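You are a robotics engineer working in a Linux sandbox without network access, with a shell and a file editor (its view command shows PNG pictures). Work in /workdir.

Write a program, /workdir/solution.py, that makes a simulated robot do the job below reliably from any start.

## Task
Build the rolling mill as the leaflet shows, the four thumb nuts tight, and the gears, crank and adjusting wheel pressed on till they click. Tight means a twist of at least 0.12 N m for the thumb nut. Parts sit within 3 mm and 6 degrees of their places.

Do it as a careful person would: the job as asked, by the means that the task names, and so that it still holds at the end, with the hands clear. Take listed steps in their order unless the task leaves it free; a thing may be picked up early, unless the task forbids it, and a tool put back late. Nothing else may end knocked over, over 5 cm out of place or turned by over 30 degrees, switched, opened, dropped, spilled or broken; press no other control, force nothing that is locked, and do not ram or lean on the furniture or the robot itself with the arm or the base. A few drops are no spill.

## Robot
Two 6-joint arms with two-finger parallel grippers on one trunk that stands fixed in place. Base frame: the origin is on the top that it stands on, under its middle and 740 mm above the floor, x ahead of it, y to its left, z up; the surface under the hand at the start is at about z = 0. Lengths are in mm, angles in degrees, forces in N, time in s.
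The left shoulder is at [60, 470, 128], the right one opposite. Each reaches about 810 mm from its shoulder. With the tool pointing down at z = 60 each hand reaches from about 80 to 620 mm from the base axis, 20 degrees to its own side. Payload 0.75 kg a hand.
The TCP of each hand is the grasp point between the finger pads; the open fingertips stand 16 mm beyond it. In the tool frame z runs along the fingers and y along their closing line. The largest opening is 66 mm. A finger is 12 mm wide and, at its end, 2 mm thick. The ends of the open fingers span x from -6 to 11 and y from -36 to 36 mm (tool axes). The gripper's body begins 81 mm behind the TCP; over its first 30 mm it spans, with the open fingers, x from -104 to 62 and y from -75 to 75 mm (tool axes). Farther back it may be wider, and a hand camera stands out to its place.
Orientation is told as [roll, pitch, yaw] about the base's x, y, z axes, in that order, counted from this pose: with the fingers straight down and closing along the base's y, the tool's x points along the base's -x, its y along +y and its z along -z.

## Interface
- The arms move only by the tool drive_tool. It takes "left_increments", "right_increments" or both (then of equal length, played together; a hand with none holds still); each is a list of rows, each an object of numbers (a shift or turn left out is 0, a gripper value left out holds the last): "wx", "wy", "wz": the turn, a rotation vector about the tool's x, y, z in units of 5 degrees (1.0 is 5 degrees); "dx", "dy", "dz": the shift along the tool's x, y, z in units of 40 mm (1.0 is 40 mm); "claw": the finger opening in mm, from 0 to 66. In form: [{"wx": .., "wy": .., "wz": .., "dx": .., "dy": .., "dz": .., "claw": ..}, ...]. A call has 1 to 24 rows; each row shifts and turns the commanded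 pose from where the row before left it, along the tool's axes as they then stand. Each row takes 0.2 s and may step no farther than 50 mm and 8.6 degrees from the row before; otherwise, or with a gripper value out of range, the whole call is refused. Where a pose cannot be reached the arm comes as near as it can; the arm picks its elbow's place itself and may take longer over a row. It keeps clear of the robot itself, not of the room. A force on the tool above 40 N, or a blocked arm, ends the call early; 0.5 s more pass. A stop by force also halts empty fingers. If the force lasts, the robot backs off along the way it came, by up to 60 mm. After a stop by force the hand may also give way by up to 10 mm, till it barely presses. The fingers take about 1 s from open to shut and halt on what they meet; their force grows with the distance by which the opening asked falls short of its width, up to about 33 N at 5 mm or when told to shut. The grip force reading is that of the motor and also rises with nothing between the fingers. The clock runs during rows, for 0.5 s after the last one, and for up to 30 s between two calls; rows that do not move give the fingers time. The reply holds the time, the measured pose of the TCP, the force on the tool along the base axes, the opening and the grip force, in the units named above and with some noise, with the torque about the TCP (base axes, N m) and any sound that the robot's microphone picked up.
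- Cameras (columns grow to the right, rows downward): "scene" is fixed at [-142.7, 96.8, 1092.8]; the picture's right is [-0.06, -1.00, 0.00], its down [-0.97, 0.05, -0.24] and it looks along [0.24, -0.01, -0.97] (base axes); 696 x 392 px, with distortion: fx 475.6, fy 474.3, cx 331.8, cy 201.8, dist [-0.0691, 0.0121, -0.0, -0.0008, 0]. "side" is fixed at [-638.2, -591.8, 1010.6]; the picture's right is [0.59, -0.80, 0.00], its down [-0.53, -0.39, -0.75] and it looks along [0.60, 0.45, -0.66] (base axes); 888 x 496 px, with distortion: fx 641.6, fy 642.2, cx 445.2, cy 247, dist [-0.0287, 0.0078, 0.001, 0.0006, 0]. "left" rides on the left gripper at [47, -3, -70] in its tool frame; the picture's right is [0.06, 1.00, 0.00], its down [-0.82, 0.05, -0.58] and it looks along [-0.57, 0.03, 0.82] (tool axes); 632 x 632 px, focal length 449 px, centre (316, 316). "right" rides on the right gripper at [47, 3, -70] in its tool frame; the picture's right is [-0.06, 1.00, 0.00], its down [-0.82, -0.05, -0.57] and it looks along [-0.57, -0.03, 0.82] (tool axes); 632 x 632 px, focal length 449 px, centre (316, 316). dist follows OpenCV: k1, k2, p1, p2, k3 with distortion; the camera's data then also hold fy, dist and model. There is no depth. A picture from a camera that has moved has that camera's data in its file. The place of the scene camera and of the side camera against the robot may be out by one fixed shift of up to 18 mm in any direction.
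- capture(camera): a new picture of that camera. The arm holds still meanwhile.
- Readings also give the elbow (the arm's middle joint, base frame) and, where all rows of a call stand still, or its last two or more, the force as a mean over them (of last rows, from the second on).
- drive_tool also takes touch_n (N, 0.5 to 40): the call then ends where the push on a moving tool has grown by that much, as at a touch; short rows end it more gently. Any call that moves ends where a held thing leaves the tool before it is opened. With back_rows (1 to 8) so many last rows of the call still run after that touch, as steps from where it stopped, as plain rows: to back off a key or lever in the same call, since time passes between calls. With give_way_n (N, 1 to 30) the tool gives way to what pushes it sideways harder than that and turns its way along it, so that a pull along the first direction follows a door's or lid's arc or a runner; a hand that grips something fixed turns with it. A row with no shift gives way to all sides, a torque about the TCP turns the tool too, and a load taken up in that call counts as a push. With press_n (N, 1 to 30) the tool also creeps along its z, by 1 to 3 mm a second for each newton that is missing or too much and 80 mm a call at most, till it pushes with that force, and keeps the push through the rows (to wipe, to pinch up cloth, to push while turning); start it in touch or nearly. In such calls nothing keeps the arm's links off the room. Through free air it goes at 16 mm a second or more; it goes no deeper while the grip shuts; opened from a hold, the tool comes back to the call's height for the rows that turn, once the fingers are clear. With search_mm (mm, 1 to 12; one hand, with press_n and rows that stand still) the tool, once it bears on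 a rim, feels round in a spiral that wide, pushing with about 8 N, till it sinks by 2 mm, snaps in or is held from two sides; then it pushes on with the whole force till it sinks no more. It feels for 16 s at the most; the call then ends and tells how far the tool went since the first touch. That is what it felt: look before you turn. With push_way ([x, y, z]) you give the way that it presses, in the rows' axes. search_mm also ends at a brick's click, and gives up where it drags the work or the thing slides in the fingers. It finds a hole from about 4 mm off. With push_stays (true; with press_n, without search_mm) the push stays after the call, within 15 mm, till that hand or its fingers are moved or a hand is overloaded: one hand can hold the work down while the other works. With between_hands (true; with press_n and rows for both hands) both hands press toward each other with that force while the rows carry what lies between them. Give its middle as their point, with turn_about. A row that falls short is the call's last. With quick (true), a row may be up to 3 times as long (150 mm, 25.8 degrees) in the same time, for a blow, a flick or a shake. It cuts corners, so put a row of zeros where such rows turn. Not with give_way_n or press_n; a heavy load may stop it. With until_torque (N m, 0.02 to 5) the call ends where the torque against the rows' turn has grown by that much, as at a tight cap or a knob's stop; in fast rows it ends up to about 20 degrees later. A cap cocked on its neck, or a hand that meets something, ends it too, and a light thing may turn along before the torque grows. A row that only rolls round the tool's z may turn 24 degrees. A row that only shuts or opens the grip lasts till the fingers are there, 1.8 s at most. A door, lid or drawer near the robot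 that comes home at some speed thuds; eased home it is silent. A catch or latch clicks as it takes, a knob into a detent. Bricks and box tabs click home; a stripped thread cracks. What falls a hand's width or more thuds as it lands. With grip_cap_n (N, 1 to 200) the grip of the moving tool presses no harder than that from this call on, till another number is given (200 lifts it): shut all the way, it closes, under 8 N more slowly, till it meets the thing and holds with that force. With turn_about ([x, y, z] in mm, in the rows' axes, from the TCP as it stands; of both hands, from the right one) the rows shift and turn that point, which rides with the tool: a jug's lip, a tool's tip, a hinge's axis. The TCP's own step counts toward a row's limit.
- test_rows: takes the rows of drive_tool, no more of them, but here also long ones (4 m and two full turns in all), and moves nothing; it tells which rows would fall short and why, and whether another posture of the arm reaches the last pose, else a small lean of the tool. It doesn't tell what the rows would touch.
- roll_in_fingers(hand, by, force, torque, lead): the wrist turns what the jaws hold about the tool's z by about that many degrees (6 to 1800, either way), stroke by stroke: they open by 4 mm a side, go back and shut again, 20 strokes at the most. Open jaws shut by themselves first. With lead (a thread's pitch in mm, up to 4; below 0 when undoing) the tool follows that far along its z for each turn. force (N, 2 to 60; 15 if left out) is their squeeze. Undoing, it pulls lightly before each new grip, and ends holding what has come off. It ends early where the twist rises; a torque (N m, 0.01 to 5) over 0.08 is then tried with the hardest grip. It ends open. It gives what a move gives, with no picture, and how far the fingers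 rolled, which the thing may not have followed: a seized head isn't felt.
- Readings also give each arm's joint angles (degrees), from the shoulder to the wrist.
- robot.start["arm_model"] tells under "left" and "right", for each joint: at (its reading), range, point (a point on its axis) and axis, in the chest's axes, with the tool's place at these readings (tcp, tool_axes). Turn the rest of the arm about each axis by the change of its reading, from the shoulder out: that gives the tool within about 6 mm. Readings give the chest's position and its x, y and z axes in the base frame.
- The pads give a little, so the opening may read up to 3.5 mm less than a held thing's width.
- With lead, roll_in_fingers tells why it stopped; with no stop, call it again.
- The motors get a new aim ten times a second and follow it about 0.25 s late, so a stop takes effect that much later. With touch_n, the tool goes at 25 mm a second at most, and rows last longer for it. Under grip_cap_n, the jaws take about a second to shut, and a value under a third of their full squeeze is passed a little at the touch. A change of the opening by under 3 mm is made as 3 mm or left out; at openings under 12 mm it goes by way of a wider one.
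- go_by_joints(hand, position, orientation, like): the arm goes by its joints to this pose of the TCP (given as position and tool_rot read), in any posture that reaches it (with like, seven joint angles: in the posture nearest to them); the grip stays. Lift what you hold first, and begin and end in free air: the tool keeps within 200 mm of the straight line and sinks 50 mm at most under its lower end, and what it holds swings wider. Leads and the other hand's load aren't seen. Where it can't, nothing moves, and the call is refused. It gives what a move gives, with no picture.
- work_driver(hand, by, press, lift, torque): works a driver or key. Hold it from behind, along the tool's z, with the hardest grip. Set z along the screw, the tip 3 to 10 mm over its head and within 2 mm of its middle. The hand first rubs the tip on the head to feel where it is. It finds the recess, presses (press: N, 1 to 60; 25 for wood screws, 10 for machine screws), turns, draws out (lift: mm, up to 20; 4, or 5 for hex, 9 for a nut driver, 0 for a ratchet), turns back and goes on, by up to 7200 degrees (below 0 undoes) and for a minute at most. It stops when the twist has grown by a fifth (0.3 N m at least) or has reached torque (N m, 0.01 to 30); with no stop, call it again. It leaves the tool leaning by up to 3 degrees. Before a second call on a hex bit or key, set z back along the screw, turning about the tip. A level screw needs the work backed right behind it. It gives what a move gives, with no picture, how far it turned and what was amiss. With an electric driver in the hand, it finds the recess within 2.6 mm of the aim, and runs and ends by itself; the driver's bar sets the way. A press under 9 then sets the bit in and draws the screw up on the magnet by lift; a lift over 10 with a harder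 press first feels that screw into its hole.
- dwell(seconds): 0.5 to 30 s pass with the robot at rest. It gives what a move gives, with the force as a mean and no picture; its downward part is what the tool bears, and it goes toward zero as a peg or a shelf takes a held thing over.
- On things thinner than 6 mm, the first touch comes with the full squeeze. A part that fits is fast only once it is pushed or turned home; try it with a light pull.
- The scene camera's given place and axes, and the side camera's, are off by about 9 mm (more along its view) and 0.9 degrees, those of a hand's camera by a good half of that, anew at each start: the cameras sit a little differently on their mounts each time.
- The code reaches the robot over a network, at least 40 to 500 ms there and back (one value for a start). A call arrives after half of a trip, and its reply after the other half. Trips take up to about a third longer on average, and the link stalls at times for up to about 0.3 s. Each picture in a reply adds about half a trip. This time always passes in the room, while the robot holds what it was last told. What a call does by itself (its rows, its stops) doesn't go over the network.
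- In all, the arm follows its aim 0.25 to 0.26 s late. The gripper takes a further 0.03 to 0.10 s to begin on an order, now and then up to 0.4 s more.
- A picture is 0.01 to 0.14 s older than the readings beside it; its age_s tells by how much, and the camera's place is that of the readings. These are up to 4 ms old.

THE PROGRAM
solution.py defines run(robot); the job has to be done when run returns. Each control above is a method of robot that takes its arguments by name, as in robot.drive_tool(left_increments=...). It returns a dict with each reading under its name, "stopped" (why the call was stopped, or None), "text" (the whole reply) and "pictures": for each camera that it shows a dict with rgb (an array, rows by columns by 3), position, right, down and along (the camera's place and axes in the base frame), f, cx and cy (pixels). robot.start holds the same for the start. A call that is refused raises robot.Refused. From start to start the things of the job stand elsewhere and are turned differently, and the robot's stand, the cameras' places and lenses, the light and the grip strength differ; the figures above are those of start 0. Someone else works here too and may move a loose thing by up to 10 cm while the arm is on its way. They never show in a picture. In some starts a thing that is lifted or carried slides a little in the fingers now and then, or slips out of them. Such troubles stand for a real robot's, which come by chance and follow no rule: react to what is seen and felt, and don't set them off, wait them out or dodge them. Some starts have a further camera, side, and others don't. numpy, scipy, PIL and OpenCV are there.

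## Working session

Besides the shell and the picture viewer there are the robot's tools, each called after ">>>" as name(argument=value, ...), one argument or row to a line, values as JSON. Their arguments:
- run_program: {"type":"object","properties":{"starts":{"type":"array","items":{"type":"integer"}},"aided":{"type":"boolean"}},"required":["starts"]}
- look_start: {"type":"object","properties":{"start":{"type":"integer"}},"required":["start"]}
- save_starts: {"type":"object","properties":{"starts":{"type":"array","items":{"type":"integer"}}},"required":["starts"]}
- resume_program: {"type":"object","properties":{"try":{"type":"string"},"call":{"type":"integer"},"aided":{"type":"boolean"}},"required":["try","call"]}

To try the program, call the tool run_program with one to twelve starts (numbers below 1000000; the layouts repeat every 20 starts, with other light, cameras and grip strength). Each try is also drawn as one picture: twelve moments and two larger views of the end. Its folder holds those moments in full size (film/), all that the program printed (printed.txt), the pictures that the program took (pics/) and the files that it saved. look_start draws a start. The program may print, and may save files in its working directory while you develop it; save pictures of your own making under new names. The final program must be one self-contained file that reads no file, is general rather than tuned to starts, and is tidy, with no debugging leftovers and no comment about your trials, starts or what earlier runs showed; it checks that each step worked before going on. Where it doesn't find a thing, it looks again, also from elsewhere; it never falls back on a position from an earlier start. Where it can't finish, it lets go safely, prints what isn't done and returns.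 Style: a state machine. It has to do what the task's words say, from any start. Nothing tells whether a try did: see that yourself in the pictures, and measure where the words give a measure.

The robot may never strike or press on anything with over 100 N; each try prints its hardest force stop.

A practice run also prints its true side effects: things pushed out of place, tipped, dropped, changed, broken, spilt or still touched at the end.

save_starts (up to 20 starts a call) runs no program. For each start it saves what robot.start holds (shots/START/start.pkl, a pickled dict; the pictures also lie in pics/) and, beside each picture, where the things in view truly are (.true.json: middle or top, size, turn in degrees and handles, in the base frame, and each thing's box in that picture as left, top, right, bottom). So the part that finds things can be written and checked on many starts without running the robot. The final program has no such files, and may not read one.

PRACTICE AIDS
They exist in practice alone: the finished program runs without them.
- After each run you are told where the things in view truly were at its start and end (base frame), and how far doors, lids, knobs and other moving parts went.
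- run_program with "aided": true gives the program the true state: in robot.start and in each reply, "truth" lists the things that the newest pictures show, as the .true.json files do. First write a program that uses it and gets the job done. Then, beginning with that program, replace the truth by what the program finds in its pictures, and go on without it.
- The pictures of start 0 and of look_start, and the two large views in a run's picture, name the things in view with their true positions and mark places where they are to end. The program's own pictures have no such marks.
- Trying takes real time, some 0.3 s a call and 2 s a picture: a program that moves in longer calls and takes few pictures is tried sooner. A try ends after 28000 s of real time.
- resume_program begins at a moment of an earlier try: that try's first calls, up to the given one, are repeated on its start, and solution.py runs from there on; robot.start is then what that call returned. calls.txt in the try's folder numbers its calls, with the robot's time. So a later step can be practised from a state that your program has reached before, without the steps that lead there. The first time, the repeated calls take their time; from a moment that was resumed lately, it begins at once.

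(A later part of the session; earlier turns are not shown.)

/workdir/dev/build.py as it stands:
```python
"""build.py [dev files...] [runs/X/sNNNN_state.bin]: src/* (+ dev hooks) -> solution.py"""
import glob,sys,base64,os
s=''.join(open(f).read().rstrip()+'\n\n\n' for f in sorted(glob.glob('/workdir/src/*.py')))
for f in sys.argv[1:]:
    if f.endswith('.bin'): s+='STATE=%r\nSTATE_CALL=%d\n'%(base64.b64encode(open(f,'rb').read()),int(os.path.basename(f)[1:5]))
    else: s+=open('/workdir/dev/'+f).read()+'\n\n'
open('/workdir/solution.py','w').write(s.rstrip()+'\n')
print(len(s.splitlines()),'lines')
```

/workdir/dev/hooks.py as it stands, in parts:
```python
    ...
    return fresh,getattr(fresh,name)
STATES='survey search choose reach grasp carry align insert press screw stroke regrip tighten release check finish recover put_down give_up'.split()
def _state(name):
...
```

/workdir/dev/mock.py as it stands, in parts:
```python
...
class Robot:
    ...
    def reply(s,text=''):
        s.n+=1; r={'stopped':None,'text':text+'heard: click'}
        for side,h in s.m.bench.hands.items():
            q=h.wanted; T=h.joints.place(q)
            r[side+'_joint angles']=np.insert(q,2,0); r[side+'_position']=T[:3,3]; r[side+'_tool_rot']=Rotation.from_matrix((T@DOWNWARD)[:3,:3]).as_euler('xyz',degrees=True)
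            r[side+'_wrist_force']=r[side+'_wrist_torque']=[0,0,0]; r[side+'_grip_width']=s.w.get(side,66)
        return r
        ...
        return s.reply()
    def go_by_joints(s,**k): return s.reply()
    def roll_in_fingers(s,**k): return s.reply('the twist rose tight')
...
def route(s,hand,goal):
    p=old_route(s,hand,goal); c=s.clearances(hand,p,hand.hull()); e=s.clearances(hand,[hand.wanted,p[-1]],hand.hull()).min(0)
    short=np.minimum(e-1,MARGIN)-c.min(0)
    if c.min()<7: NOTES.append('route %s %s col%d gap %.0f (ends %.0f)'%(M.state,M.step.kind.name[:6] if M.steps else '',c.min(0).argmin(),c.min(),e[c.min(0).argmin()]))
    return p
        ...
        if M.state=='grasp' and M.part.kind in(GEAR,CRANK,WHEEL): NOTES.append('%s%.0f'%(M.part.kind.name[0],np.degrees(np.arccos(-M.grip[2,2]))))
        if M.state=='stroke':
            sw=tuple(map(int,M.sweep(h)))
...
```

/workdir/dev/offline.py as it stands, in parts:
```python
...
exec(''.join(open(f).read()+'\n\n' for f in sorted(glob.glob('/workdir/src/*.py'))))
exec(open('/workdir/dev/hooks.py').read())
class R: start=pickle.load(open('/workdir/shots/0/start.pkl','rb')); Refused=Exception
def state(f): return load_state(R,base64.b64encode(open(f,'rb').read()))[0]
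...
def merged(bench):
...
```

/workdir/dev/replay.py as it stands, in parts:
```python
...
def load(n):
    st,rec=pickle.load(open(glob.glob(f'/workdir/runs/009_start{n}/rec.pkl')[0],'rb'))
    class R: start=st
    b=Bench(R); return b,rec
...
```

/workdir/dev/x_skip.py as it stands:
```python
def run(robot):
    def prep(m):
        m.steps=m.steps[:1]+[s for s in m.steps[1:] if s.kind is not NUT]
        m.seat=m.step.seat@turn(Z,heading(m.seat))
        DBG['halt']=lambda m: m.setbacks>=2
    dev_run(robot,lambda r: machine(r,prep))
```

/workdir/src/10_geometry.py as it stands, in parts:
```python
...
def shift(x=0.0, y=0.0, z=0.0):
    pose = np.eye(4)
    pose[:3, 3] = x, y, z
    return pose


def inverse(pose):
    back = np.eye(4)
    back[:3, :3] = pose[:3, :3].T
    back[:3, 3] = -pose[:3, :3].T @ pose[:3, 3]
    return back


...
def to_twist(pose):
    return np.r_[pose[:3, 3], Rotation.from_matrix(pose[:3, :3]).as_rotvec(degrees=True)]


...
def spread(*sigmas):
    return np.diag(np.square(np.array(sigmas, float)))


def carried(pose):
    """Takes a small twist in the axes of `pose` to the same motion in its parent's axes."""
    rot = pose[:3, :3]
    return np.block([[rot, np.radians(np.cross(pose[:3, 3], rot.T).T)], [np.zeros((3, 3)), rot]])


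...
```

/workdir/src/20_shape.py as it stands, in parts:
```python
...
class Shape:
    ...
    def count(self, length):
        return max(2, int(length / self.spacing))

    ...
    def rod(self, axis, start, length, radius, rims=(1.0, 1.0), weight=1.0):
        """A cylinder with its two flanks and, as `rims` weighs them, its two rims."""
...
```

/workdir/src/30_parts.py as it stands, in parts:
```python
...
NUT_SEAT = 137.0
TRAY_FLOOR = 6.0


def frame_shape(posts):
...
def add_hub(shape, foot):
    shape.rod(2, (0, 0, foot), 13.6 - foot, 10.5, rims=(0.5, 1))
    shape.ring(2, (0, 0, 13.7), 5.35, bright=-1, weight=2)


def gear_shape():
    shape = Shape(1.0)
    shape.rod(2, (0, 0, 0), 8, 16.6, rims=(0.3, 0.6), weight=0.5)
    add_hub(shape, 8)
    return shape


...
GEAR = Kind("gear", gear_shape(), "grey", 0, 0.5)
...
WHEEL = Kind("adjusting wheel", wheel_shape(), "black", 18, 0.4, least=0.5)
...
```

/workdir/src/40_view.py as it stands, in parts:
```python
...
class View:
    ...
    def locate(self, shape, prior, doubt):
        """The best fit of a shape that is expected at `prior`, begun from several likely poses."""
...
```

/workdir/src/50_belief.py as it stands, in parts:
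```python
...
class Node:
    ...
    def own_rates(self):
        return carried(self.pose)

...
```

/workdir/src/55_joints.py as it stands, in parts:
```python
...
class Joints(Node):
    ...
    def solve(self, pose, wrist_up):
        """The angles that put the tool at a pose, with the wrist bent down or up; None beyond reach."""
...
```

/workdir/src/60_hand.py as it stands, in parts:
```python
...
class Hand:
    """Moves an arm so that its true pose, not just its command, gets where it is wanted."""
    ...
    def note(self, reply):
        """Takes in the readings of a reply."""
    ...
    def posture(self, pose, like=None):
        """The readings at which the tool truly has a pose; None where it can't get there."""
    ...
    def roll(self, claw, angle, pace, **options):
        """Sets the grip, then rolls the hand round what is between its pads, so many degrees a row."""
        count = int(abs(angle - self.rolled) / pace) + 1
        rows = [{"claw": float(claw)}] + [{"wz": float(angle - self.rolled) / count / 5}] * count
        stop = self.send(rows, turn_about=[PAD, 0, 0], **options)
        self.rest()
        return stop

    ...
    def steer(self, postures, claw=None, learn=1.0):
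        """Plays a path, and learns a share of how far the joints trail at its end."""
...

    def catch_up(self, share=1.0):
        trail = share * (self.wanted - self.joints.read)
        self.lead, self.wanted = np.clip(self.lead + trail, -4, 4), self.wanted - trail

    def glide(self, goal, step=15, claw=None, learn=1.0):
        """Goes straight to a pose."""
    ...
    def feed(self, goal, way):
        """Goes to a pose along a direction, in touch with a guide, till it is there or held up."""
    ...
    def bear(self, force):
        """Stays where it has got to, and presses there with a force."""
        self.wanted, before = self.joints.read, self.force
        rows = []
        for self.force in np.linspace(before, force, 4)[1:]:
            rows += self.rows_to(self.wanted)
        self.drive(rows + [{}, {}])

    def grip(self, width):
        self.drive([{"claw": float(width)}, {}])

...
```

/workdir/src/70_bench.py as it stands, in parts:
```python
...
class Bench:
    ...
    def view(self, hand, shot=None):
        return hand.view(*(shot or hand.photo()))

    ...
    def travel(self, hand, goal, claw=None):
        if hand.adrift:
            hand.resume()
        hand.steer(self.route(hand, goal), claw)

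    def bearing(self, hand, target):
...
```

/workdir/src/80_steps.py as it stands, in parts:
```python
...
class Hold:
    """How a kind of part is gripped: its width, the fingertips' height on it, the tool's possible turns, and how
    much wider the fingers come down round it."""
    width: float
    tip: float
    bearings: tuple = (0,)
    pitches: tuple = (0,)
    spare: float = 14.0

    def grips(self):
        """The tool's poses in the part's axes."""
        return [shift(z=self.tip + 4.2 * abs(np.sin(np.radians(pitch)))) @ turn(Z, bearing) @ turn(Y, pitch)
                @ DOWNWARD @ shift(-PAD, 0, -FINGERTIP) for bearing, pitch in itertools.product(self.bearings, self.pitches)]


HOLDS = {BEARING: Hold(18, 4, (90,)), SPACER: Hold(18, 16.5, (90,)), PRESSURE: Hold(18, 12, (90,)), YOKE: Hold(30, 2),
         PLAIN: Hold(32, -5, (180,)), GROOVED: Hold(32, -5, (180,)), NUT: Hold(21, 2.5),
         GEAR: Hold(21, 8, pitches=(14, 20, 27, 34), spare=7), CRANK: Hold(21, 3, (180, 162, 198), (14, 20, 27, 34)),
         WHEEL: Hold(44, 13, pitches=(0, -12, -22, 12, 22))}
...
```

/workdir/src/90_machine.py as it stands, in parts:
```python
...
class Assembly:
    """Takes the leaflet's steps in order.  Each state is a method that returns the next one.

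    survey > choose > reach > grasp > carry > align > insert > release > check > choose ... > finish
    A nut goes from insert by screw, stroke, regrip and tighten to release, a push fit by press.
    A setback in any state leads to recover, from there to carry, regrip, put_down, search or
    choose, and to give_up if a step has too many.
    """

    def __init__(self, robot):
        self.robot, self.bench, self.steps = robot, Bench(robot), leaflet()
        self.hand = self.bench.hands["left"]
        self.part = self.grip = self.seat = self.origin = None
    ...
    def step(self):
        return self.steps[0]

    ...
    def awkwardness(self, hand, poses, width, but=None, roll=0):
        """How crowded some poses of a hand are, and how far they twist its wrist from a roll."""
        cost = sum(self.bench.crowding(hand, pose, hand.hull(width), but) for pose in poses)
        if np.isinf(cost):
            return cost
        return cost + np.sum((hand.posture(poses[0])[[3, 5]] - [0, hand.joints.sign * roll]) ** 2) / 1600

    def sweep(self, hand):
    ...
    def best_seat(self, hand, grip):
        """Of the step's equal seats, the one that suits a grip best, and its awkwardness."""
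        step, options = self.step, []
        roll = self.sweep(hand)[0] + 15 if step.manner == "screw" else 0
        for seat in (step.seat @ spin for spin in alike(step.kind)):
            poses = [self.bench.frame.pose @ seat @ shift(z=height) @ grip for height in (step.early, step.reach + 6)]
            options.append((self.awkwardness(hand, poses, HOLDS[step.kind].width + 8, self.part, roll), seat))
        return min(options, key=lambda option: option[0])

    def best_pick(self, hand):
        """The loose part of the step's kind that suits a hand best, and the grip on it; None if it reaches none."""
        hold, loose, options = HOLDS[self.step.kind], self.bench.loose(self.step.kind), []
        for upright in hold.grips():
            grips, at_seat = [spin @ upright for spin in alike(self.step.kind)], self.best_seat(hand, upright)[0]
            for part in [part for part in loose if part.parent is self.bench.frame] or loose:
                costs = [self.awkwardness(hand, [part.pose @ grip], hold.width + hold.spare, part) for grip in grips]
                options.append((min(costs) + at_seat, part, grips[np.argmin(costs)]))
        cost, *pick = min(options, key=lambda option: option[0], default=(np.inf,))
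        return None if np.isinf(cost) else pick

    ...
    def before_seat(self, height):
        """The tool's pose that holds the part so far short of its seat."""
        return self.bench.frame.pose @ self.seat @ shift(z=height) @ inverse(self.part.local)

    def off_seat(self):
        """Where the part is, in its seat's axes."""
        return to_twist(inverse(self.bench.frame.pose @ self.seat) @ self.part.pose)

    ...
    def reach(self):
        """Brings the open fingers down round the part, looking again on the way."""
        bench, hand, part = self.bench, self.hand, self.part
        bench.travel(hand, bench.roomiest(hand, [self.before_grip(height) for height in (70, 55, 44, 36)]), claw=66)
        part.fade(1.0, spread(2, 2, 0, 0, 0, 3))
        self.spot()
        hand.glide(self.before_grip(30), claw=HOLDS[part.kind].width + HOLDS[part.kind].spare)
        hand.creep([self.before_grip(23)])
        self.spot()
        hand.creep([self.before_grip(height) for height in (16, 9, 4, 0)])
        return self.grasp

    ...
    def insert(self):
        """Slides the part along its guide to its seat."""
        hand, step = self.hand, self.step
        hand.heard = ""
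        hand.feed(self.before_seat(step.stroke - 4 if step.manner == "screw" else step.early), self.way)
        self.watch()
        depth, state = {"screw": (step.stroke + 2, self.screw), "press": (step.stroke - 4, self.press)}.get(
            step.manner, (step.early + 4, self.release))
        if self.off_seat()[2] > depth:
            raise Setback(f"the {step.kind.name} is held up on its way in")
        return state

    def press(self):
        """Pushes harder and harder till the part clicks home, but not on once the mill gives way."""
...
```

```bash
cd /workdir; cat > /tmp/g.py <<'E'
exec(open('/workdir/dev/offline.py').read())
np.set_printoptions(precision=2,suppress=True,linewidth=200)
m=state('/workdir/runs/024_start28/s0569_insert.bin'); h=m.hand; b=m.bench
mill=merged(b); h.tool.local=np.eye(4); h.width=66
for tag,p,q,w,t in pickle.load(open('/workdir/runs/026_start28/rec.pkl','rb')):
        v=Hand.view(h,p,q); DBG['view']=None
        v.standing=[(t.kind.shape,t.pose) for t in b.things if t is b.frame or t.built_in]
        rates=carried(inverse(b.frame.pose))@h.joints.own_rates()
        doubt=rates@spread(.5,.3,.3,2.5,.5,2.5)@rates.T+spread(1,1,1,.3,.3,.3)
        f=v.locate(mill,b.frame.pose,doubt)
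        for _ in range(2):
            f=v.locate(mill,f.pose,doubt*.3)
        d=to_twist(inverse(b.frame.pose)@f.pose)
        A=rates.T@f.information@rates; dq=-np.linalg.solve(A+np.eye(6)/25,rates.T@f.information@d)
        print('%-9s'%tag,'%.2f %4.0f'%(f.score,f.seen),'q',q.round(1),'seen',d.round(1),'dq',dq.round(1),p['age_s'])
E
python3 /tmp/g.py
```

```text
A arrive  0.31 4470 q [ 78.1  -8.1 151.4   0.4 -23.6 -22. ] seen [ -2.7 -19.9   1.6  -2.4  -0.1   2.6] dq [ 0.3  0.6  0.5 10.2 -1.9 -9.9] 0.024
again     0.34 4341 q [ 78.1  -8.2 151.4   0.3 -23.6 -21.9] seen [ -2.3 -18.1   1.4  -2.3  -0.1   2.2] dq [ 0.3  0.6  0.5  9.  -1.8 -9. ] 0.031
later     0.67 3987 q [ 78.1  -8.1 151.5  -0.2 -23.6 -21.6] seen [ 0.2  0.2 -0.2 -0.1 -0.4  0.1] dq [ 0.3  0.2  0.3  0.8 -0.9 -0.5] 0.045
q4        0.68 4091 q [ 77.2  -7.8 151.6   0.3 -23.7 -21.7] seen [ 0.2  0.  -0.  -0.1 -0.4  0.1] dq [ 0.2  0.3  0.4  0.6 -1.1 -0.4] 0.019
q4        0.68 4065 q [ 77.   -7.8 151.8   1.9 -23.8 -23. ] seen [ 0.3  0.1  0.2 -0.1 -0.4  0.1] dq [ 0.3  0.4  0.4  0.9 -1.2 -0.5] 0.018
q4        0.67 3903 q [ 77.   -7.7 151.8   4.1 -23.3 -25.2] seen [-0.5  0.2  0.3 -0.1 -0.1  0.1] dq [ 0.3  0.1  0.2  0.8 -0.5 -0.7] 0.026
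q4        0.70 4050 q [ 77.   -7.7 151.9   3.2 -23.4 -24.7] seen [ 0.2  0.1  0.  -0.1 -0.3  0.2] dq [ 0.4  0.2  0.3  1.1 -0.9 -0.8] 0.024
q4        0.69 4057 q [ 77.   -7.7 151.9   0.5 -23.3 -22. ] seen [ 0.4 -0.  -0.1 -0.1 -0.4  0.1] dq [ 0.3  0.3  0.3  0.8 -1.1 -0.6] 0.032
q4        0.69 4064 q [ 76.9  -7.6 151.9  -1.7 -23.5 -20.1] seen [ 0.1  0.2 -0.  -0.1 -0.3  0.1] dq [ 0.3  0.2  0.3  1.1 -0.8 -0.8] 0.03
q4        0.68 4046 q [ 77.   -7.6 151.9  -3.6 -23.8 -18.5] seen [ 0.  -0.1 -0.1 -0.1 -0.3  0.2] dq [ 0.3  0.2  0.3  1.2 -0.8 -1. ] 0.038
q4        0.67 3763 q [ 77.   -7.6 151.8  -5.  -23.7 -17.2] seen [ 0.2  0.3 -0.3 -0.1 -0.5  0. ] dq [ 0.2  0.3  0.5  0.6 -1.3 -0.5] 0.037
q4        0.67 3832 q [ 77.   -7.6 151.9  -6.8 -23.8 -15.2] seen [ 0.5  0.1 -0.6 -0.1 -0.6 -0. ] dq [ 0.   0.3  0.5  0.3 -1.4 -0.3] 0.045
q4        0.68 4038 q [ 77.   -7.6 151.9  -4.8 -23.5 -16.9] seen [ 0.1  0.2 -0.1 -0.1 -0.4  0. ] dq [ 0.2  0.3  0.4  0.6 -1.  -0.5] 0.02
q4        0.68 4025 q [ 76.9  -7.6 151.9  -2.9 -23.7 -18.7] seen [ 0.1  0.3 -0.1 -0.1 -0.4  0.1] dq [ 0.3  0.2  0.4  1.  -1.  -0.8] 0.018
q4        0.69 4079 q [ 77.   -7.7 152.   -1.1 -23.9 -20.2] seen [ 0.3  0.1  0.  -0.1 -0.4  0.1] dq [ 0.2  0.3  0.3  0.7 -1.1 -0.5] 0.026
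q1        0.67 3530 q [ 77.8  -7.5 151.9  -0.3 -23.6 -21. ] seen [ 0.   0.6 -0.2 -0.1 -0.5 -0.1] dq [ 0.1  0.3  0.5 -0.2 -1.3  0.2] 0.034
q1        0.67 3794 q [ 77.9  -7.5 151.9  -1.9 -23.7 -20.2] seen [ 0.3  0.  -0.4 -0.1 -0.6 -0.1] dq [-0.1  0.4  0.5 -0.4 -1.5  0.3] 0.032
q1        0.68 3932 q [ 78.6  -7.5 151.9  -1.  -23.7 -20.6] seen [-0.  -0.  -0.2 -0.1 -0.4  0.1] dq [ 0.2  0.2  0.4  0.6 -1.  -0.4] 0.04
q1        0.67 3929 q [ 77.9  -7.5 151.9  -1.8 -23.7 -20.1] seen [-0.   0.7 -0.2 -0.1 -0.3  0. ] dq [ 0.2  0.2  0.4  0.5 -0.9 -0.4] 0.049
q1        0.69 4013 q [ 77.4  -7.6 152.   -2.7 -23.7 -19.6] seen [ 0.2  0.4 -0.2 -0.1 -0.4  0.1] dq [ 0.2  0.2  0.4  0.5 -1.  -0.3] 0.033
q1        0.69 4049 q [ 77.2  -7.6 152.   -1.8 -23.7 -20.1] seen [ 0.3  0.2 -0.2 -0.1 -0.4  0.1] dq [ 0.2  0.3  0.4  0.4 -1.1 -0.3] 0.042
q1        0.70 4003 q [ 76.5  -7.6 152.   -2.  -23.6 -19.9] seen [ 0.2  0.2 -0.1 -0.2 -0.4  0.1] dq [ 0.3  0.3  0.4  1.1 -1.2 -0.9] 0.04
q1        0.70 4040 q [ 76.4  -7.6 152.   -1.  -23.8 -20.4] seen [ 0.4  0.2 -0.2 -0.1 -0.5  0.1] dq [ 0.2  0.3  0.4  0.5 -1.2 -0.3] 0.048
q1        0.69 3983 q [ 76.6  -7.6 151.9  -2.  -23.2 -20.1] seen [ 0.1  0.4  0.1 -0.1 -0.3  0.2] dq [ 0.4  0.2  0.3  1.3 -0.9 -0.9] 0.046
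q1        0.70 4049 q [ 76.7  -7.6 152.   -2.3 -23.7 -19.8] seen [ 0.3  0.1 -0.1 -0.1 -0.4  0.1] dq [ 0.3  0.3  0.3  0.9 -1.  -0.6] 0.021
q6        0.68 3964 q [ 77.4  -7.5 152.   -0.3 -23.3 -18.1] seen [ 0.3  0.2 -0.2 -0.1 -0.5 -0. ] dq [ 0.1  0.3  0.4 -0.1 -1.2  0.1] 0.039
q6        0.65 3891 q [ 77.3  -7.5 151.9  -2.1 -23.4 -13.7] seen [ 0.1  0.6 -0.2 -0.1 -0.4 -0.1] dq [-0.   0.2  0.3 -0.4 -0.9  0.3] 0.037
q6        0.68 3892 q [ 77.3  -7.5 151.9  -2.  -23.3 -16.7] seen [ 0.4  0.4 -0.3 -0.1 -0.5 -0.1] dq [-0.1  0.3  0.4 -0.6 -1.3  0.5] 0.045
q6        0.68 4013 q [ 77.3  -7.5 151.9  -2.1 -23.4 -19.6] seen [ 0.1  0.3 -0.2 -0.1 -0.4  0.1] dq [ 0.2  0.2  0.4  0.5 -1.  -0.3] 0.044
q6        0.70 4020 q [ 77.3  -7.5 151.9  -1.7 -23.6 -23.1] seen [ 0.3  0.3 -0.2 -0.1 -0.4  0.1] dq [ 0.3  0.3  0.4  1.1 -1.1 -0.8] 0.018
q6        0.67 3827 q [ 77.3  -7.6 151.9  -1.4 -23.5 -20.1] seen [-0.6  0.1  0.3 -0.1 -0.1  0.1] dq [ 0.2  0.1  0.3  0.6 -0.4 -0.5] 0.017
B arrive  0.69 1950 q [ 65.    6.8 156.1 -28.4 -61.3   5.9] seen [-1.9  0.5  1.6  0.   0.7 -0.2] dq [-0.3 -0.6 -0.  -0.9  1.2  0.5] 0.017
again     0.69 1918 q [ 65.    6.8 156.1 -28.4 -61.3   5.8] seen [-1.9  0.5  1.7 -0.   0.7 -0.3] dq [-0.4 -0.6 -0.  -1.1  1.2  0.6] 0.024
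later     0.69 1987 q [ 65.    6.8 156.1 -28.4 -61.3   5.9] seen [-1.9  0.5  1.6  0.   0.7 -0.3] dq [-0.4 -0.7 -0.  -1.   1.2  0.6] 0.037
q4        0.71 2149 q [ 65.    7.2 156.3 -28.4 -61.5   6.9] seen [-1.8  1.1  1.5 -0.   0.7 -0.5] dq [-0.4 -0.7 -0.1 -1.3  1.3  0.7] 0.035
q4        0.70 2301 q [ 65.    7.1 156.4 -26.9 -61.5   6.7] seen [-1.7  0.6  1.5  0.   0.7 -0.4] dq [-0.5 -0.7 -0.1 -1.3  1.3  0.7] 0.034
q4        0.70 2414 q [ 65.    7.1 156.5 -26.1 -61.7   6.1] seen [-1.6  0.7  1.6  0.   0.7 -0.2] dq [-0.1 -0.7 -0.  -0.6  1.3  0.5] 0.032
q4        0.70 1977 q [ 64.9   7.1 156.5 -27.6 -61.5   6.9] seen [-1.9  0.9  1.6  0.   0.6 -0.4] dq [-0.4 -0.6 -0.  -1.1  1.1  0.6] 0.03
q4        0.69 2136 q [ 65.    7.2 156.5 -28.3 -61.3   7. ] seen [-1.9  0.6  1.5  0.   0.7 -0.3] dq [-0.4 -0.7 -0.  -1.1  1.3  0.7] 0.038
q4        0.69 2085 q [ 64.9   7.2 156.5 -29.1 -61.6   7.4] seen [-1.9  0.7  1.6  0.1  0.7 -0.1] dq [-0.1 -0.7  0.  -0.6  1.3  0.6] 0.046
q4        0.68 1963 q [ 64.9   7.1 156.6 -30.4 -61.5   7.9] seen [-2.   0.8  1.7  0.   0.7 -0.5] dq [-0.7 -0.6 -0.1 -1.7  1.2  0.8] 0.044
q4        0.70 2374 q [ 64.9   7.2 156.6 -31.1 -61.6   8.4] seen [-1.5  0.8  1.3  0.   0.6 -0.3] dq [-0.4 -0.6 -0.1 -1.1  1.   0.7] 0.019
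q4        0.67 2511 q [ 64.9   7.2 156.6 -32.3 -61.3   8.9] seen [-1.7  0.7  1.4  0.1  0.6 -0.4] dq [-0.5 -0.6 -0.1 -1.4  1.1  0.8] 0.017
q4        0.68 2458 q [ 65.    7.1 156.6 -30.7 -61.2   8.5] seen [-1.8  0.6  1.6  0.   0.7 -0.3] dq [-0.3 -0.7 -0.1 -1.   1.3  0.7] 0.026
q4        0.70 2526 q [ 65.    7.2 156.6 -29.7 -61.2   8.2] seen [-1.5  0.6  1.3  0.1  0.6 -0.2] dq [-0.2 -0.6 -0.  -0.8  1.1  0.6] 0.024
q4        0.70 2242 q [ 64.8   7.2 156.6 -29.1 -61.7   7.6] seen [-1.5  0.8  1.6  0.1  0.6 -0.2] dq [-0.2 -0.6 -0.  -0.8  1.2  0.6] 0.032
q1        0.70 2106 q [ 65.8   7.2 156.6 -28.6 -61.3   7.5] seen [-1.8  0.4  2.   0.1  0.7 -0.2] dq [-0.3 -0.6 -0.  -0.9  1.2  0.6] 0.04
q1        0.69 1932 q [ 66.3   7.3 156.6 -28.3 -61.5   7.2] seen [-1.7  1.1  1.3  0.   0.5 -0.6] dq [-0.7 -0.5 -0.1 -1.7  0.9  0.8] 0.028
q1        0.67 1935 q [ 66.7   7.3 156.5 -28.7 -61.6   7.3] seen [-2.1  1.1  1.5 -0.   0.6 -0.7] dq [-0.9 -0.6 -0.1 -2.   1.   0.9] 0.036
q1        0.69 1972 q [ 66.4   7.3 156.6 -28.7 -61.6   7.4] seen [-1.9  1.   1.7  0.   0.7 -0.5] dq [-0.7 -0.6 -0.1 -1.6  1.2  0.8] 0.035
q1        0.68 1884 q [ 66.1   7.3 156.5 -28.4 -61.6   7.4] seen [-2.1  1.2  1.5  0.   0.6 -0.7] dq [-0.9 -0.6 -0.1 -2.   1.   0.9] 0.019
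q1        0.70 2301 q [ 65.2   7.3 156.6 -28.4 -61.7   7.2] seen [-1.9  0.8  1.3  0.1  0.7 -0.2] dq [-0.2 -0.9 -0.  -0.8  1.4  0.7] 0.018
q1        0.70 2513 q [ 64.7   7.3 156.7 -28.9 -61.1   7.4] seen [-1.6  0.9  1.4  0.1  0.6 -0.1] dq [ 0.  -0.7  0.  -0.4  1.2  0.5] 0.036
q1        0.69 2311 q [ 64.4   7.3 156.7 -28.5 -61.7   7.5] seen [-1.7  0.8  1.7  0.1  0.6 -0.2] dq [-0.1 -0.6  0.  -0.6  1.2  0.5] 0.044
q1        0.69 2507 q [ 64.6   7.3 156.7 -28.7 -61.    7.4] seen [-1.5  0.7  1.5  0.1  0.6 -0.2] dq [-0.2 -0.6 -0.  -0.6  1.   0.5] 0.019
q1        0.68 2014 q [ 65.    7.3 156.6 -28.5 -61.2   7.4] seen [-1.7  1.   1.5  0.1  0.6 -0.2] dq [-0.2 -0.5  0.  -0.7  1.   0.5] 0.017
q6        0.68 1912 q [ 65.1   7.3 156.6 -28.8 -61.5  10.6] seen [-1.8  1.1  1.5  0.1  0.6 -0.5] dq [-0.6 -0.6 -0.1 -1.6  1.1  0.8] 0.025
q6        0.68 2425 q [ 65.1   7.3 156.7 -28.9 -61.3  13.6] seen [-1.7  0.9  1.6  0.1  0.7 -0.5] dq [-0.7 -0.6 -0.1 -1.6  1.2  0.8] 0.033
q6        0.68 2341 q [ 65.    7.2 156.6 -29.  -61.1  10.9] seen [-1.7  0.9  1.6  0.1  0.6 -0.3] dq [-0.2 -0.6 -0.  -0.9  1.2  0.7] 0.041
q6        0.70 1956 q [ 65.1   7.3 156.6 -28.8 -61.5   7.8] seen [-1.7  1.1  1.3  0.   0.6 -0.6] dq [-0.7 -0.6 -0.1 -1.6  1.   0.8] 0.03
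q6        0.69 2324 q [ 65.1   7.3 156.6 -28.9 -61.6   4.7] seen [-1.7  0.9  1.5  0.   0.6 -0.3] dq [-0.3 -0.6 -0.  -1.   1.1  0.6] 0.048
q6        0.69 2023 q [ 65.1   7.3 156.6 -28.9 -61.4   7.7] seen [-1.7  0.6  1.4  0.1  0.6 -0.2] dq [-0.2 -0.6  0.  -0.7  1.   0.5] 0.046
```

```bash
cd /workdir; python3 - <<'E'
import pickle,numpy as np,cv2
r=pickle.load(open('runs/026_start28/rec.pkl','rb'))
ims=[x[1]['rgb'][::-1,::-1,::-1] for x in r[:4]]
for x in r[:4]: print(x[0],x[4],x[1]['position'],x[1]['along'],x[2].round(2))
cv2.imwrite('/tmp/m.png',np.vstack([np.hstack(ims[:2]),np.hstack(ims[2:])]))
E
sed -n '494,512p' runs/026_start28/calls.txt | cut -c1-150; grep -n "travel" runs/026_start28/log.txt
```

```text
A arrive None [ 133.6 -192.7   90. ] [0.0284 0.9971 0.0694] [ 78.14  -8.13 151.4    0.4  -23.6  -21.99]
again None [ 133.6 -192.8   90. ] [0.0281 0.9972 0.0694] [ 78.12  -8.15 151.41   0.31 -23.59 -21.9 ]
later None [ 133.2 -193.3   89.5] [0.0242 0.9974 0.0679] [ 78.11  -8.15 151.53  -0.17 -23.61 -21.58]
q4 None [ 137.4 -195.3   87.2] [0.0466 0.997  0.0621] [ 77.23  -7.77 151.64   0.33 -23.73 -21.67]
494 714.9 s capture
495 717.0 s drive_tool
496 718.4 s drive_tool
497 719.8 s drive_tool
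498 724.1 s drive_tool
499 727.6 s drive_tool
500 731.1 s drive_tool
501 731.1 s capture
502 731.3 s capture
503 733.9 s dwell
504 734.0 s capture
505 735.0 s drive_tool
506 735.1 s capture
507 736.2 s drive_tool
508 736.3 s capture
509 737.4 s drive_tool
510 737.5 s capture
511 738.6 s drive_tool
512 738.6 s capture
3:[ 498   14]    travel l [310. 400. 230.] off [ 1.11  1.23  1.32 -0.21 -0.04  0.43] q [ 14. -19. 110.   1.  90.  14.]
4:[ 499   17]    travel r [ 142.28 -224.71   58.95] off [-1.57 -1.63  0.98  0.52 -0.1  -0.18] q [ 74.  -7. 134.  -5.  51.  12.]
5:[ 500   19]    travel r [ 155.62 -120.72   87.45] off [-4.1   0.67 -0.21  0.22 -0.5  -0.16] q [ 78.  -8. 151.   0. -23. -22.]
6:[ 561   79]    travel r [ 142.28 -224.71   58.95] off [ 0.51 -8.11  0.8   1.72  0.29  1.66] q [ 73.  -7. 134.  -6.  52.  15.]
7:[ 562   82]    travel r [ 160.56 -117.1    80.82] off [-2.31 -3.23  0.88  0.85 -0.46 -1.09] q [ 65.   7. 156. -29. -61.   6.]
```

View /tmp/m.png

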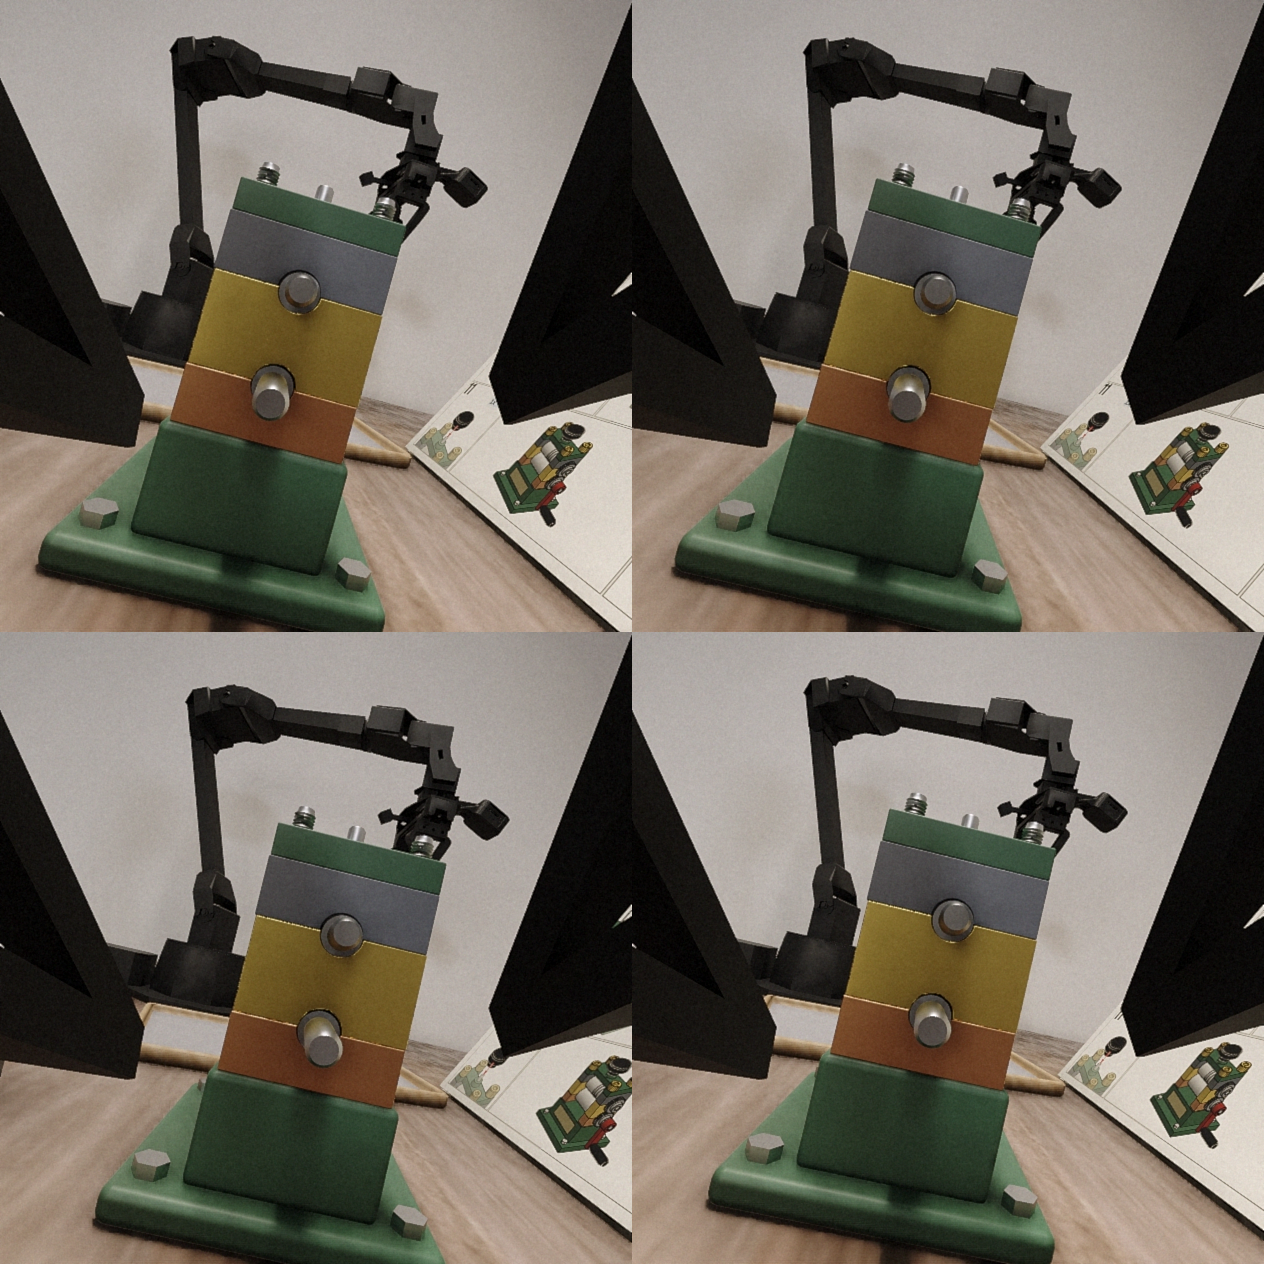

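```bash
cd /workdir; cat > dev/ed.py <<'E'
def sub(f,a,b):
    import glob
    f=glob.glob('/workdir/src/'+f+'*')[0] if f[:2].isdigit() else '/workdir/'+f
    s=open(f).read(); assert s.count(a)==1,(f,s.count(a),a); open(f,'w').write(s.replace(a,b))
E
python3 - <<'E'
exec(open('/workdir/dev/ed.py').read())
sub('80','''    """How a kind of part is gripped: its width, the fingertips' height on it, the tool's possible turns, and how
    much wider the fingers come down round it."""''','''    """How a kind of part is gripped: its width, the fingertips' height on it, and the tool's possible turns."""''')
sub('80','    spare: float = 14.0\n','')
sub('80','GEAR: Hold(21, 8, pitches=(14, 20, 27, 34), spare=7)','GEAR: Hold(32, 2, pitches=(14, 20, 27, 34))')
sub('90','hold.width + hold.spare, part)','hold.width + 14, part)')
sub('90','claw=HOLDS[part.kind].width + HOLDS[part.kind].spare)','claw=HOLDS[part.kind].width + 14)')
sub('90','''        """How crowded some poses of a hand are, and how far they twist its wrist from a roll."""
''','''        """How crowded some poses of a hand are, how far they twist its wrist from a roll, and how they straighten it."""
''')
sub('90','''        return cost + np.sum((hand.posture(poses[0])[[3, 5]] - [0, hand.joints.sign * roll]) ** 2) / 1600
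''','''        postures = np.array([hand.posture(pose) for pose in poses])
        cost += np.sum(np.maximum(45 - np.abs(postures[:, 4]), 0) ** 2) / 40
        return cost + np.sum((postures[0, [3, 5]] - [0, hand.joints.sign * roll]) ** 2) / 1600
''')
sub('70','''        hand.steer(self.route(hand, goal), claw)
''','''        path = self.route(hand, goal)
        hand.steer(path, claw)
        if min(abs(posture[4]) for posture in path) < 30:
            hand.settle()
''')
sub('60','''    def catch_up(self''','''    def settle(self):
        """Waits for the hand, which drifts on unread for a while after the wrist has been nearly straight."""
        self.note(self.robot.dwell(seconds=3.5))
        self.catch_up()

    def catch_up(self''')
sub('90','''        return state

    def press(self):''','''        return self.shift_grip if step.kind is GEAR else state

    def shift_grip(self):
        """Moves the fingertips from a gear's rim to its face, where they neither slip nor meet the blocks."""
        hand, height = self.hand, self.off_seat()[2]
        hand.bear(np.zeros(3))
        hand.grip(HOLDS[GEAR].width + 8)
        self.part.local = self.part.local @ shift(z=HOLDS[GEAR].tip - GEAR_FACE)
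        hand.glide(self.before_seat(height + 4), step=4)
        hand.grip(HUB_WIDTH + 2.5)
        hand.feed(self.before_seat(0), self.way)
        return self.press

    def press(self):''')
sub('90','A nut goes from insert by screw, stroke, regrip and tighten to release, a push fit by press.','''A nut goes from insert by screw, stroke, regrip and tighten to release, a push fit by press,
    and a gear by shift_grip before that.''')
sub('30','TRAY_FLOOR = 6.0\n','TRAY_FLOOR = 6.0\nHUB_WIDTH, GEAR_FACE = 21.0, 8.0\n')
sub('30','13.6 - foot, 10.5, rims','13.6 - foot, HUB_WIDTH / 2, rims')
sub('30','''    shape.rod(2, (0, 0, 0), 8, 16.6, rims=(0.3, 0.6), weight=0.5)
    add_hub(shape, 8)''','''    shape.rod(2, (0, 0, 0), GEAR_FACE, 16.6, rims=(0.3, 0.6), weight=0.5)
    add_hub(shape, GEAR_FACE)''')
sub('80','CRANK: Hold(21, 3,','CRANK: Hold(HUB_WIDTH, 3,')
sub('dev/hooks.py','insert press screw','insert shift_grip press screw')
sub('dev/mock.py','''    def go_by_joints''','''    def dwell(s,**k): return s.reply()
    def go_by_joints''')
sub('dev/mock.py','''        if M.state=='stroke':''','''        if M.state=='insert' and M.step.manner=='press' and M.part.kind is not WHEEL: NOTES.append('q45 %.0f %.0f'%tuple(h.wanted[3:5]))
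        if M.state=='stroke':''')
E
(python3 dev/mock.py 13 6 8 1 2 3 4 5 7 9 > /tmp/a.txt &) ; python3 dev/mock.py 16 15 0 10 11 12 14 17 18 19 | grep -v built | sed "s/'sweep[^']*', //g"; sleep 45; cat /tmp/a.txt | grep -v built| sed "s/'sweep[^']*', //g"
```

```text
16 [180.  -2.] -64 calls 546 q3 30 38s ['g14', 'q45 -81 -70', 'g14', 'q45 -81 -67', 'c14', 'q45 -86 -71', 'a12']
15 [134.  11.] -88 calls 541 q3 26 21s ['route reach bottom col0 gap 7 (ends 7)', 'g14', 'q45 -37 -62', 'g14', 'q45 -13 -53', 'grasp crank gap 2.1 col2', 'c14', 'q45 -30 -61', 'a12']
0 [129.  60.] -80 calls 538 q3 22 18s ['route reach bottom col0 gap 2 (ends 2)', 'g14', 'q45 -50 -59', 'g14', 'q45 -52 -53', 'c14', 'q45 -44 -57', 'a0']
10 [153.  26.] -76 calls 546 q3 43 17s ['g14', 'q45 -66 -64', 'g14', 'q45 -71 -64', 'c14', 'q45 -60 -62', 'a0']
11 [158.  21.] -69 calls 543 q3 45 18s ['g14', 'q45 -78 -68', 'g14', 'q45 -69 -61', 'c14', 'q45 -74 -66', 'a0']
12 [172.  46.] -116 calls 534 q3 22 37s ['route reach bottom col0 gap 2 (ends 2)', 'g14', 'q45 35 -57', 'g14', 'q45 20 -50', 'c20', 'q45 24 -46', 'a0']
14 [189.  14.] -68 calls 547 q3 42 28s ['g14', 'q45 -69 -67', 'g14', 'q45 -76 -64', 'c14', 'q45 -81 -68', 'a0']
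17 [141.  29.] -95 calls 536 q3 43 22s ['route reach bottom col0 gap 4 (ends 4)', 'g14', 'q45 -20 -59', 'g14', 'q45 -34 -58', 'c14', 'q45 -12 -58', 'a0']
18 [202.  39.] -115 calls 534 q3 26 21s ['route reach bottom col0 gap -6 (ends -6)', 'g14', 'q45 16 -57', 'g14', 'q45 26 -47', 'c14', 'q45 15 -57', 'a0']
19 [187.  10.] -79 calls 539 q3 23 22s ['g14', 'q45 -68 -65', 'g14', 'q45 -57 -57', 'c14', 'q45 -63 -63', 'a12', "SETBACK release adjusting wheel a pose is out of the right arm's reach"]
13 [202.  14.] -62 calls 531 q3 39 26s ['g34', 'q45 82 49', 'g27', 'q45 78 61', 'grasp crank gap -0.4 col2', 'c27', 'route carry crank col4 gap 3 (ends 3)', 'q45 79 62', 'route reach adjust col4 gap 5 (ends 4)', 'a0']
6 [169.  -2.] -61 calls 541 q3 33 55s ['route reach bottom col0 gap 7 (ends 7)', 'g14', 'q45 -79 -71', 'g14', 'route carry gear col4 gap 4 (ends 54)', 'q45 -78 -68', 'c14', 'q45 -83 -71', 'a12']
8 [173.   8.] -94 calls 543 q3 24 17s ['g14', 'q45 -40 -65', 'g14', 'q45 -18 -50', 'c14', 'q45 -26 -60', 'a12']
1 [203.  16.] -117 calls 537 q3 42 22s ['g14', 'q45 20 -59', 'g14', 'q45 38 -52', 'c14', 'q45 28 -59', 'a0']
2 [174.  17.] -99 calls 540 q3 46 23s ['g14', 'q45 -27 -63', 'g14', 'q45 -3 -49', 'c14', 'q45 -12 -59', 'a0']
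3 [154.  36.] -103 calls 541 q3 36 26s ['route reach bottom col0 gap 4 (ends 4)', 'g14', 'q45 -2 -58', 'g14', 'q45 -17 -56', 'c14', 'q45 -3 -58', 'a0']
4 [131.  22.] -70 calls 539 q3 22 22s ['g14', 'q45 -72 -66', 'g14', 'q45 -78 -71', 'c14', 'q45 -67 -64', 'a12', "SETBACK release adjusting wheel a pose is out of the right arm's reach"]
5 [154.  26.] -107 calls 537 q3 43 40s ['g14', 'q45 1 -62', 'g14', 'q45 -7 -56', 'c14', 'q45 7 -60', 'a0']
7 [158.  34.] -65 calls 542 q3 37 17s ['g14', 'q45 -83 -69', 'g14', 'q45 -74 -62', 'c14', 'q45 -84 -70', 'a0']
9 [188.  47.] -114 calls 534 q3 25 16s ['route reach bottom col0 gap 4 (ends 4)', 'g14', 'q45 18 -56', 'g14', 'q45 19 -47', 'c14', 'q45 26 -56', 'a0']
```

```bash
cd /workdir; python3 - <<'E'
exec(open('/workdir/dev/ed.py').read())
sub('90','how far they twist its wrist from a roll, and how they straighten it."""','how nearly they straighten elbow and wrist, and how far they twist the wrist."""')
sub('90','cost += np.sum(np.maximum(45 - np.abs(postures[:, 4]), 0) ** 2) / 40','cost += np.sum(np.maximum([36, 45] - np.abs(postures[:, [2, 4]]), 0) ** 2 / [10, 40])')
sub('90','for height in (step.early, step.reach + 6)]','for height in (step.early, step.reach + 8)]')
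E
(python3 dev/mock.py 19 8 > /tmp/a.txt &) ; python3 dev/mock.py 4 18 | grep -v built | sed "s/'sweep[^']*', //g"; sleep 3; cat /tmp/a.txt | grep -v built| sed "s/'sweep[^']*', //g";  python3 dev/build.py runs/018_start28/s0494_screw.bin hooks.py x_skip.py
```

```text
4 [131.  22.] -70 calls 547 q3 47 28s ['g14', 'q45 -72 -66', 'g14', 'q45 -78 -71', 'c14', 'q45 -67 -64', 'a0']
18 [202.  39.] -115 calls 533 q3 26 23s ['route reach bottom col0 gap -6 (ends -6)', 'g14', 'q45 16 -57', 'g14', 'q45 26 -47', 'c20', 'q45 12 -46', 'a0']
19 [187.  10.] -79 calls 546 q3 40 17s ['g14', 'q45 -68 -65', 'g14', 'q45 -57 -57', 'c14', 'q45 -63 -63', 'a0']
8 [173.   8.] -94 calls 545 q3 41 21s ['g14', 'q45 -40 -65', 'g14', 'q45 -18 -50', 'c14', 'q45 -26 -60', 'a0']
1918 lines
```

>>> resume_program(
  try="018_start28",
  call=494,
)

```text
start 28: the program ran to its end; ended at 1143 s after 272 calls; force stops 0; side effects: none; picture: runs/027_start28/film.png
truly, at the start (base frame, mm): mill frame middle [173.0, 8.0, 73.0], turned -94.0 degrees; bottom bearing middle [84.0, 275.0, 16.0], turned -80.0 degrees; bottom bearing middle [168.0, 291.0, 16.0], turned -80.0 degrees; spacer bearing middle [94.0, 224.0, 23.0], turned -80.0 degrees; spacer bearing middle [177.0, 240.0, 23.0], turned -80.0 degrees; pressure block middle [103.0, 173.0, 17.0], turned -80.0 degrees; pressure block middle [187.0, 189.0, 17.0], turned -80.0 degrees; plain roller middle [216.0, -234.0, 22.0], turned 3.0 degrees; grooved roller middle [280.0, -222.0, 22.0], turned 3.0 degrees; yoke middle [257.0, 254.0, 22.0], turned -80.0 degrees; thumb nut middle [29.0, -160.0, 13.0], turned -87.0 degrees; thumb nut middle [31.0, -212.0, 13.0], turned -87.0 degrees; thumb nut middle [34.0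, -264.0, 13.0], turned -87.0 degrees; thumb nut middle [37.0, -316.0, 13.0], turned -87.0 degrees; gear middle [145.0, -158.0, 13.0], turned -87.0 degrees; gear middle [148.0, -224.0, 13.0], turned -87.0 degrees
truly, at the end (base frame, mm): mill frame middle [173.0, 9.0, 73.0], turned -94.0 degrees; bottom bearing middle [176.0, 49.0, 60.0], turned 86.0 degrees; bottom bearing middle [170.0, -32.0, 60.0], turned -94.0 degrees; spacer bearing middle [176.0, 49.0, 87.0], turned 86.0 degrees; spacer bearing middle [171.0, -31.0, 87.0], turned -94.0 degrees; pressure block middle [176.0, 49.0, 114.0], turned -94.0 degrees; pressure block middle [170.0, -31.0, 114.0], turned -94.0 degrees; plain roller middle [172.0, -5.0, 70.0], turned -4.0 degrees; grooved roller middle [173.0, 4.0, 103.0], turned -4.0 degrees; yoke middle [173.0, 9.0, 140.0], turned -94.0 degrees; thumb nut middle [29.0, -160.0, 13.0], turned -87.0 degrees; thumb nut middle [154.0, 50.0, 144.0], turned -164.0 degrees; thumb nut middle [34.0, -264.0, 13.0], turned -87.0 degrees; thumb nut middle [37.0, -316.0, 13.0], turned -87.0 degrees; gear middle [170.0, -48.0, 103.0], turned -4.0 degrees; gear middle [169.0, -48.0, 70.0], turned -4.0 degrees
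Setback in insert: the gear is held up on its way in
The rolling mill is built.
real 1120 s, 766 calls
```

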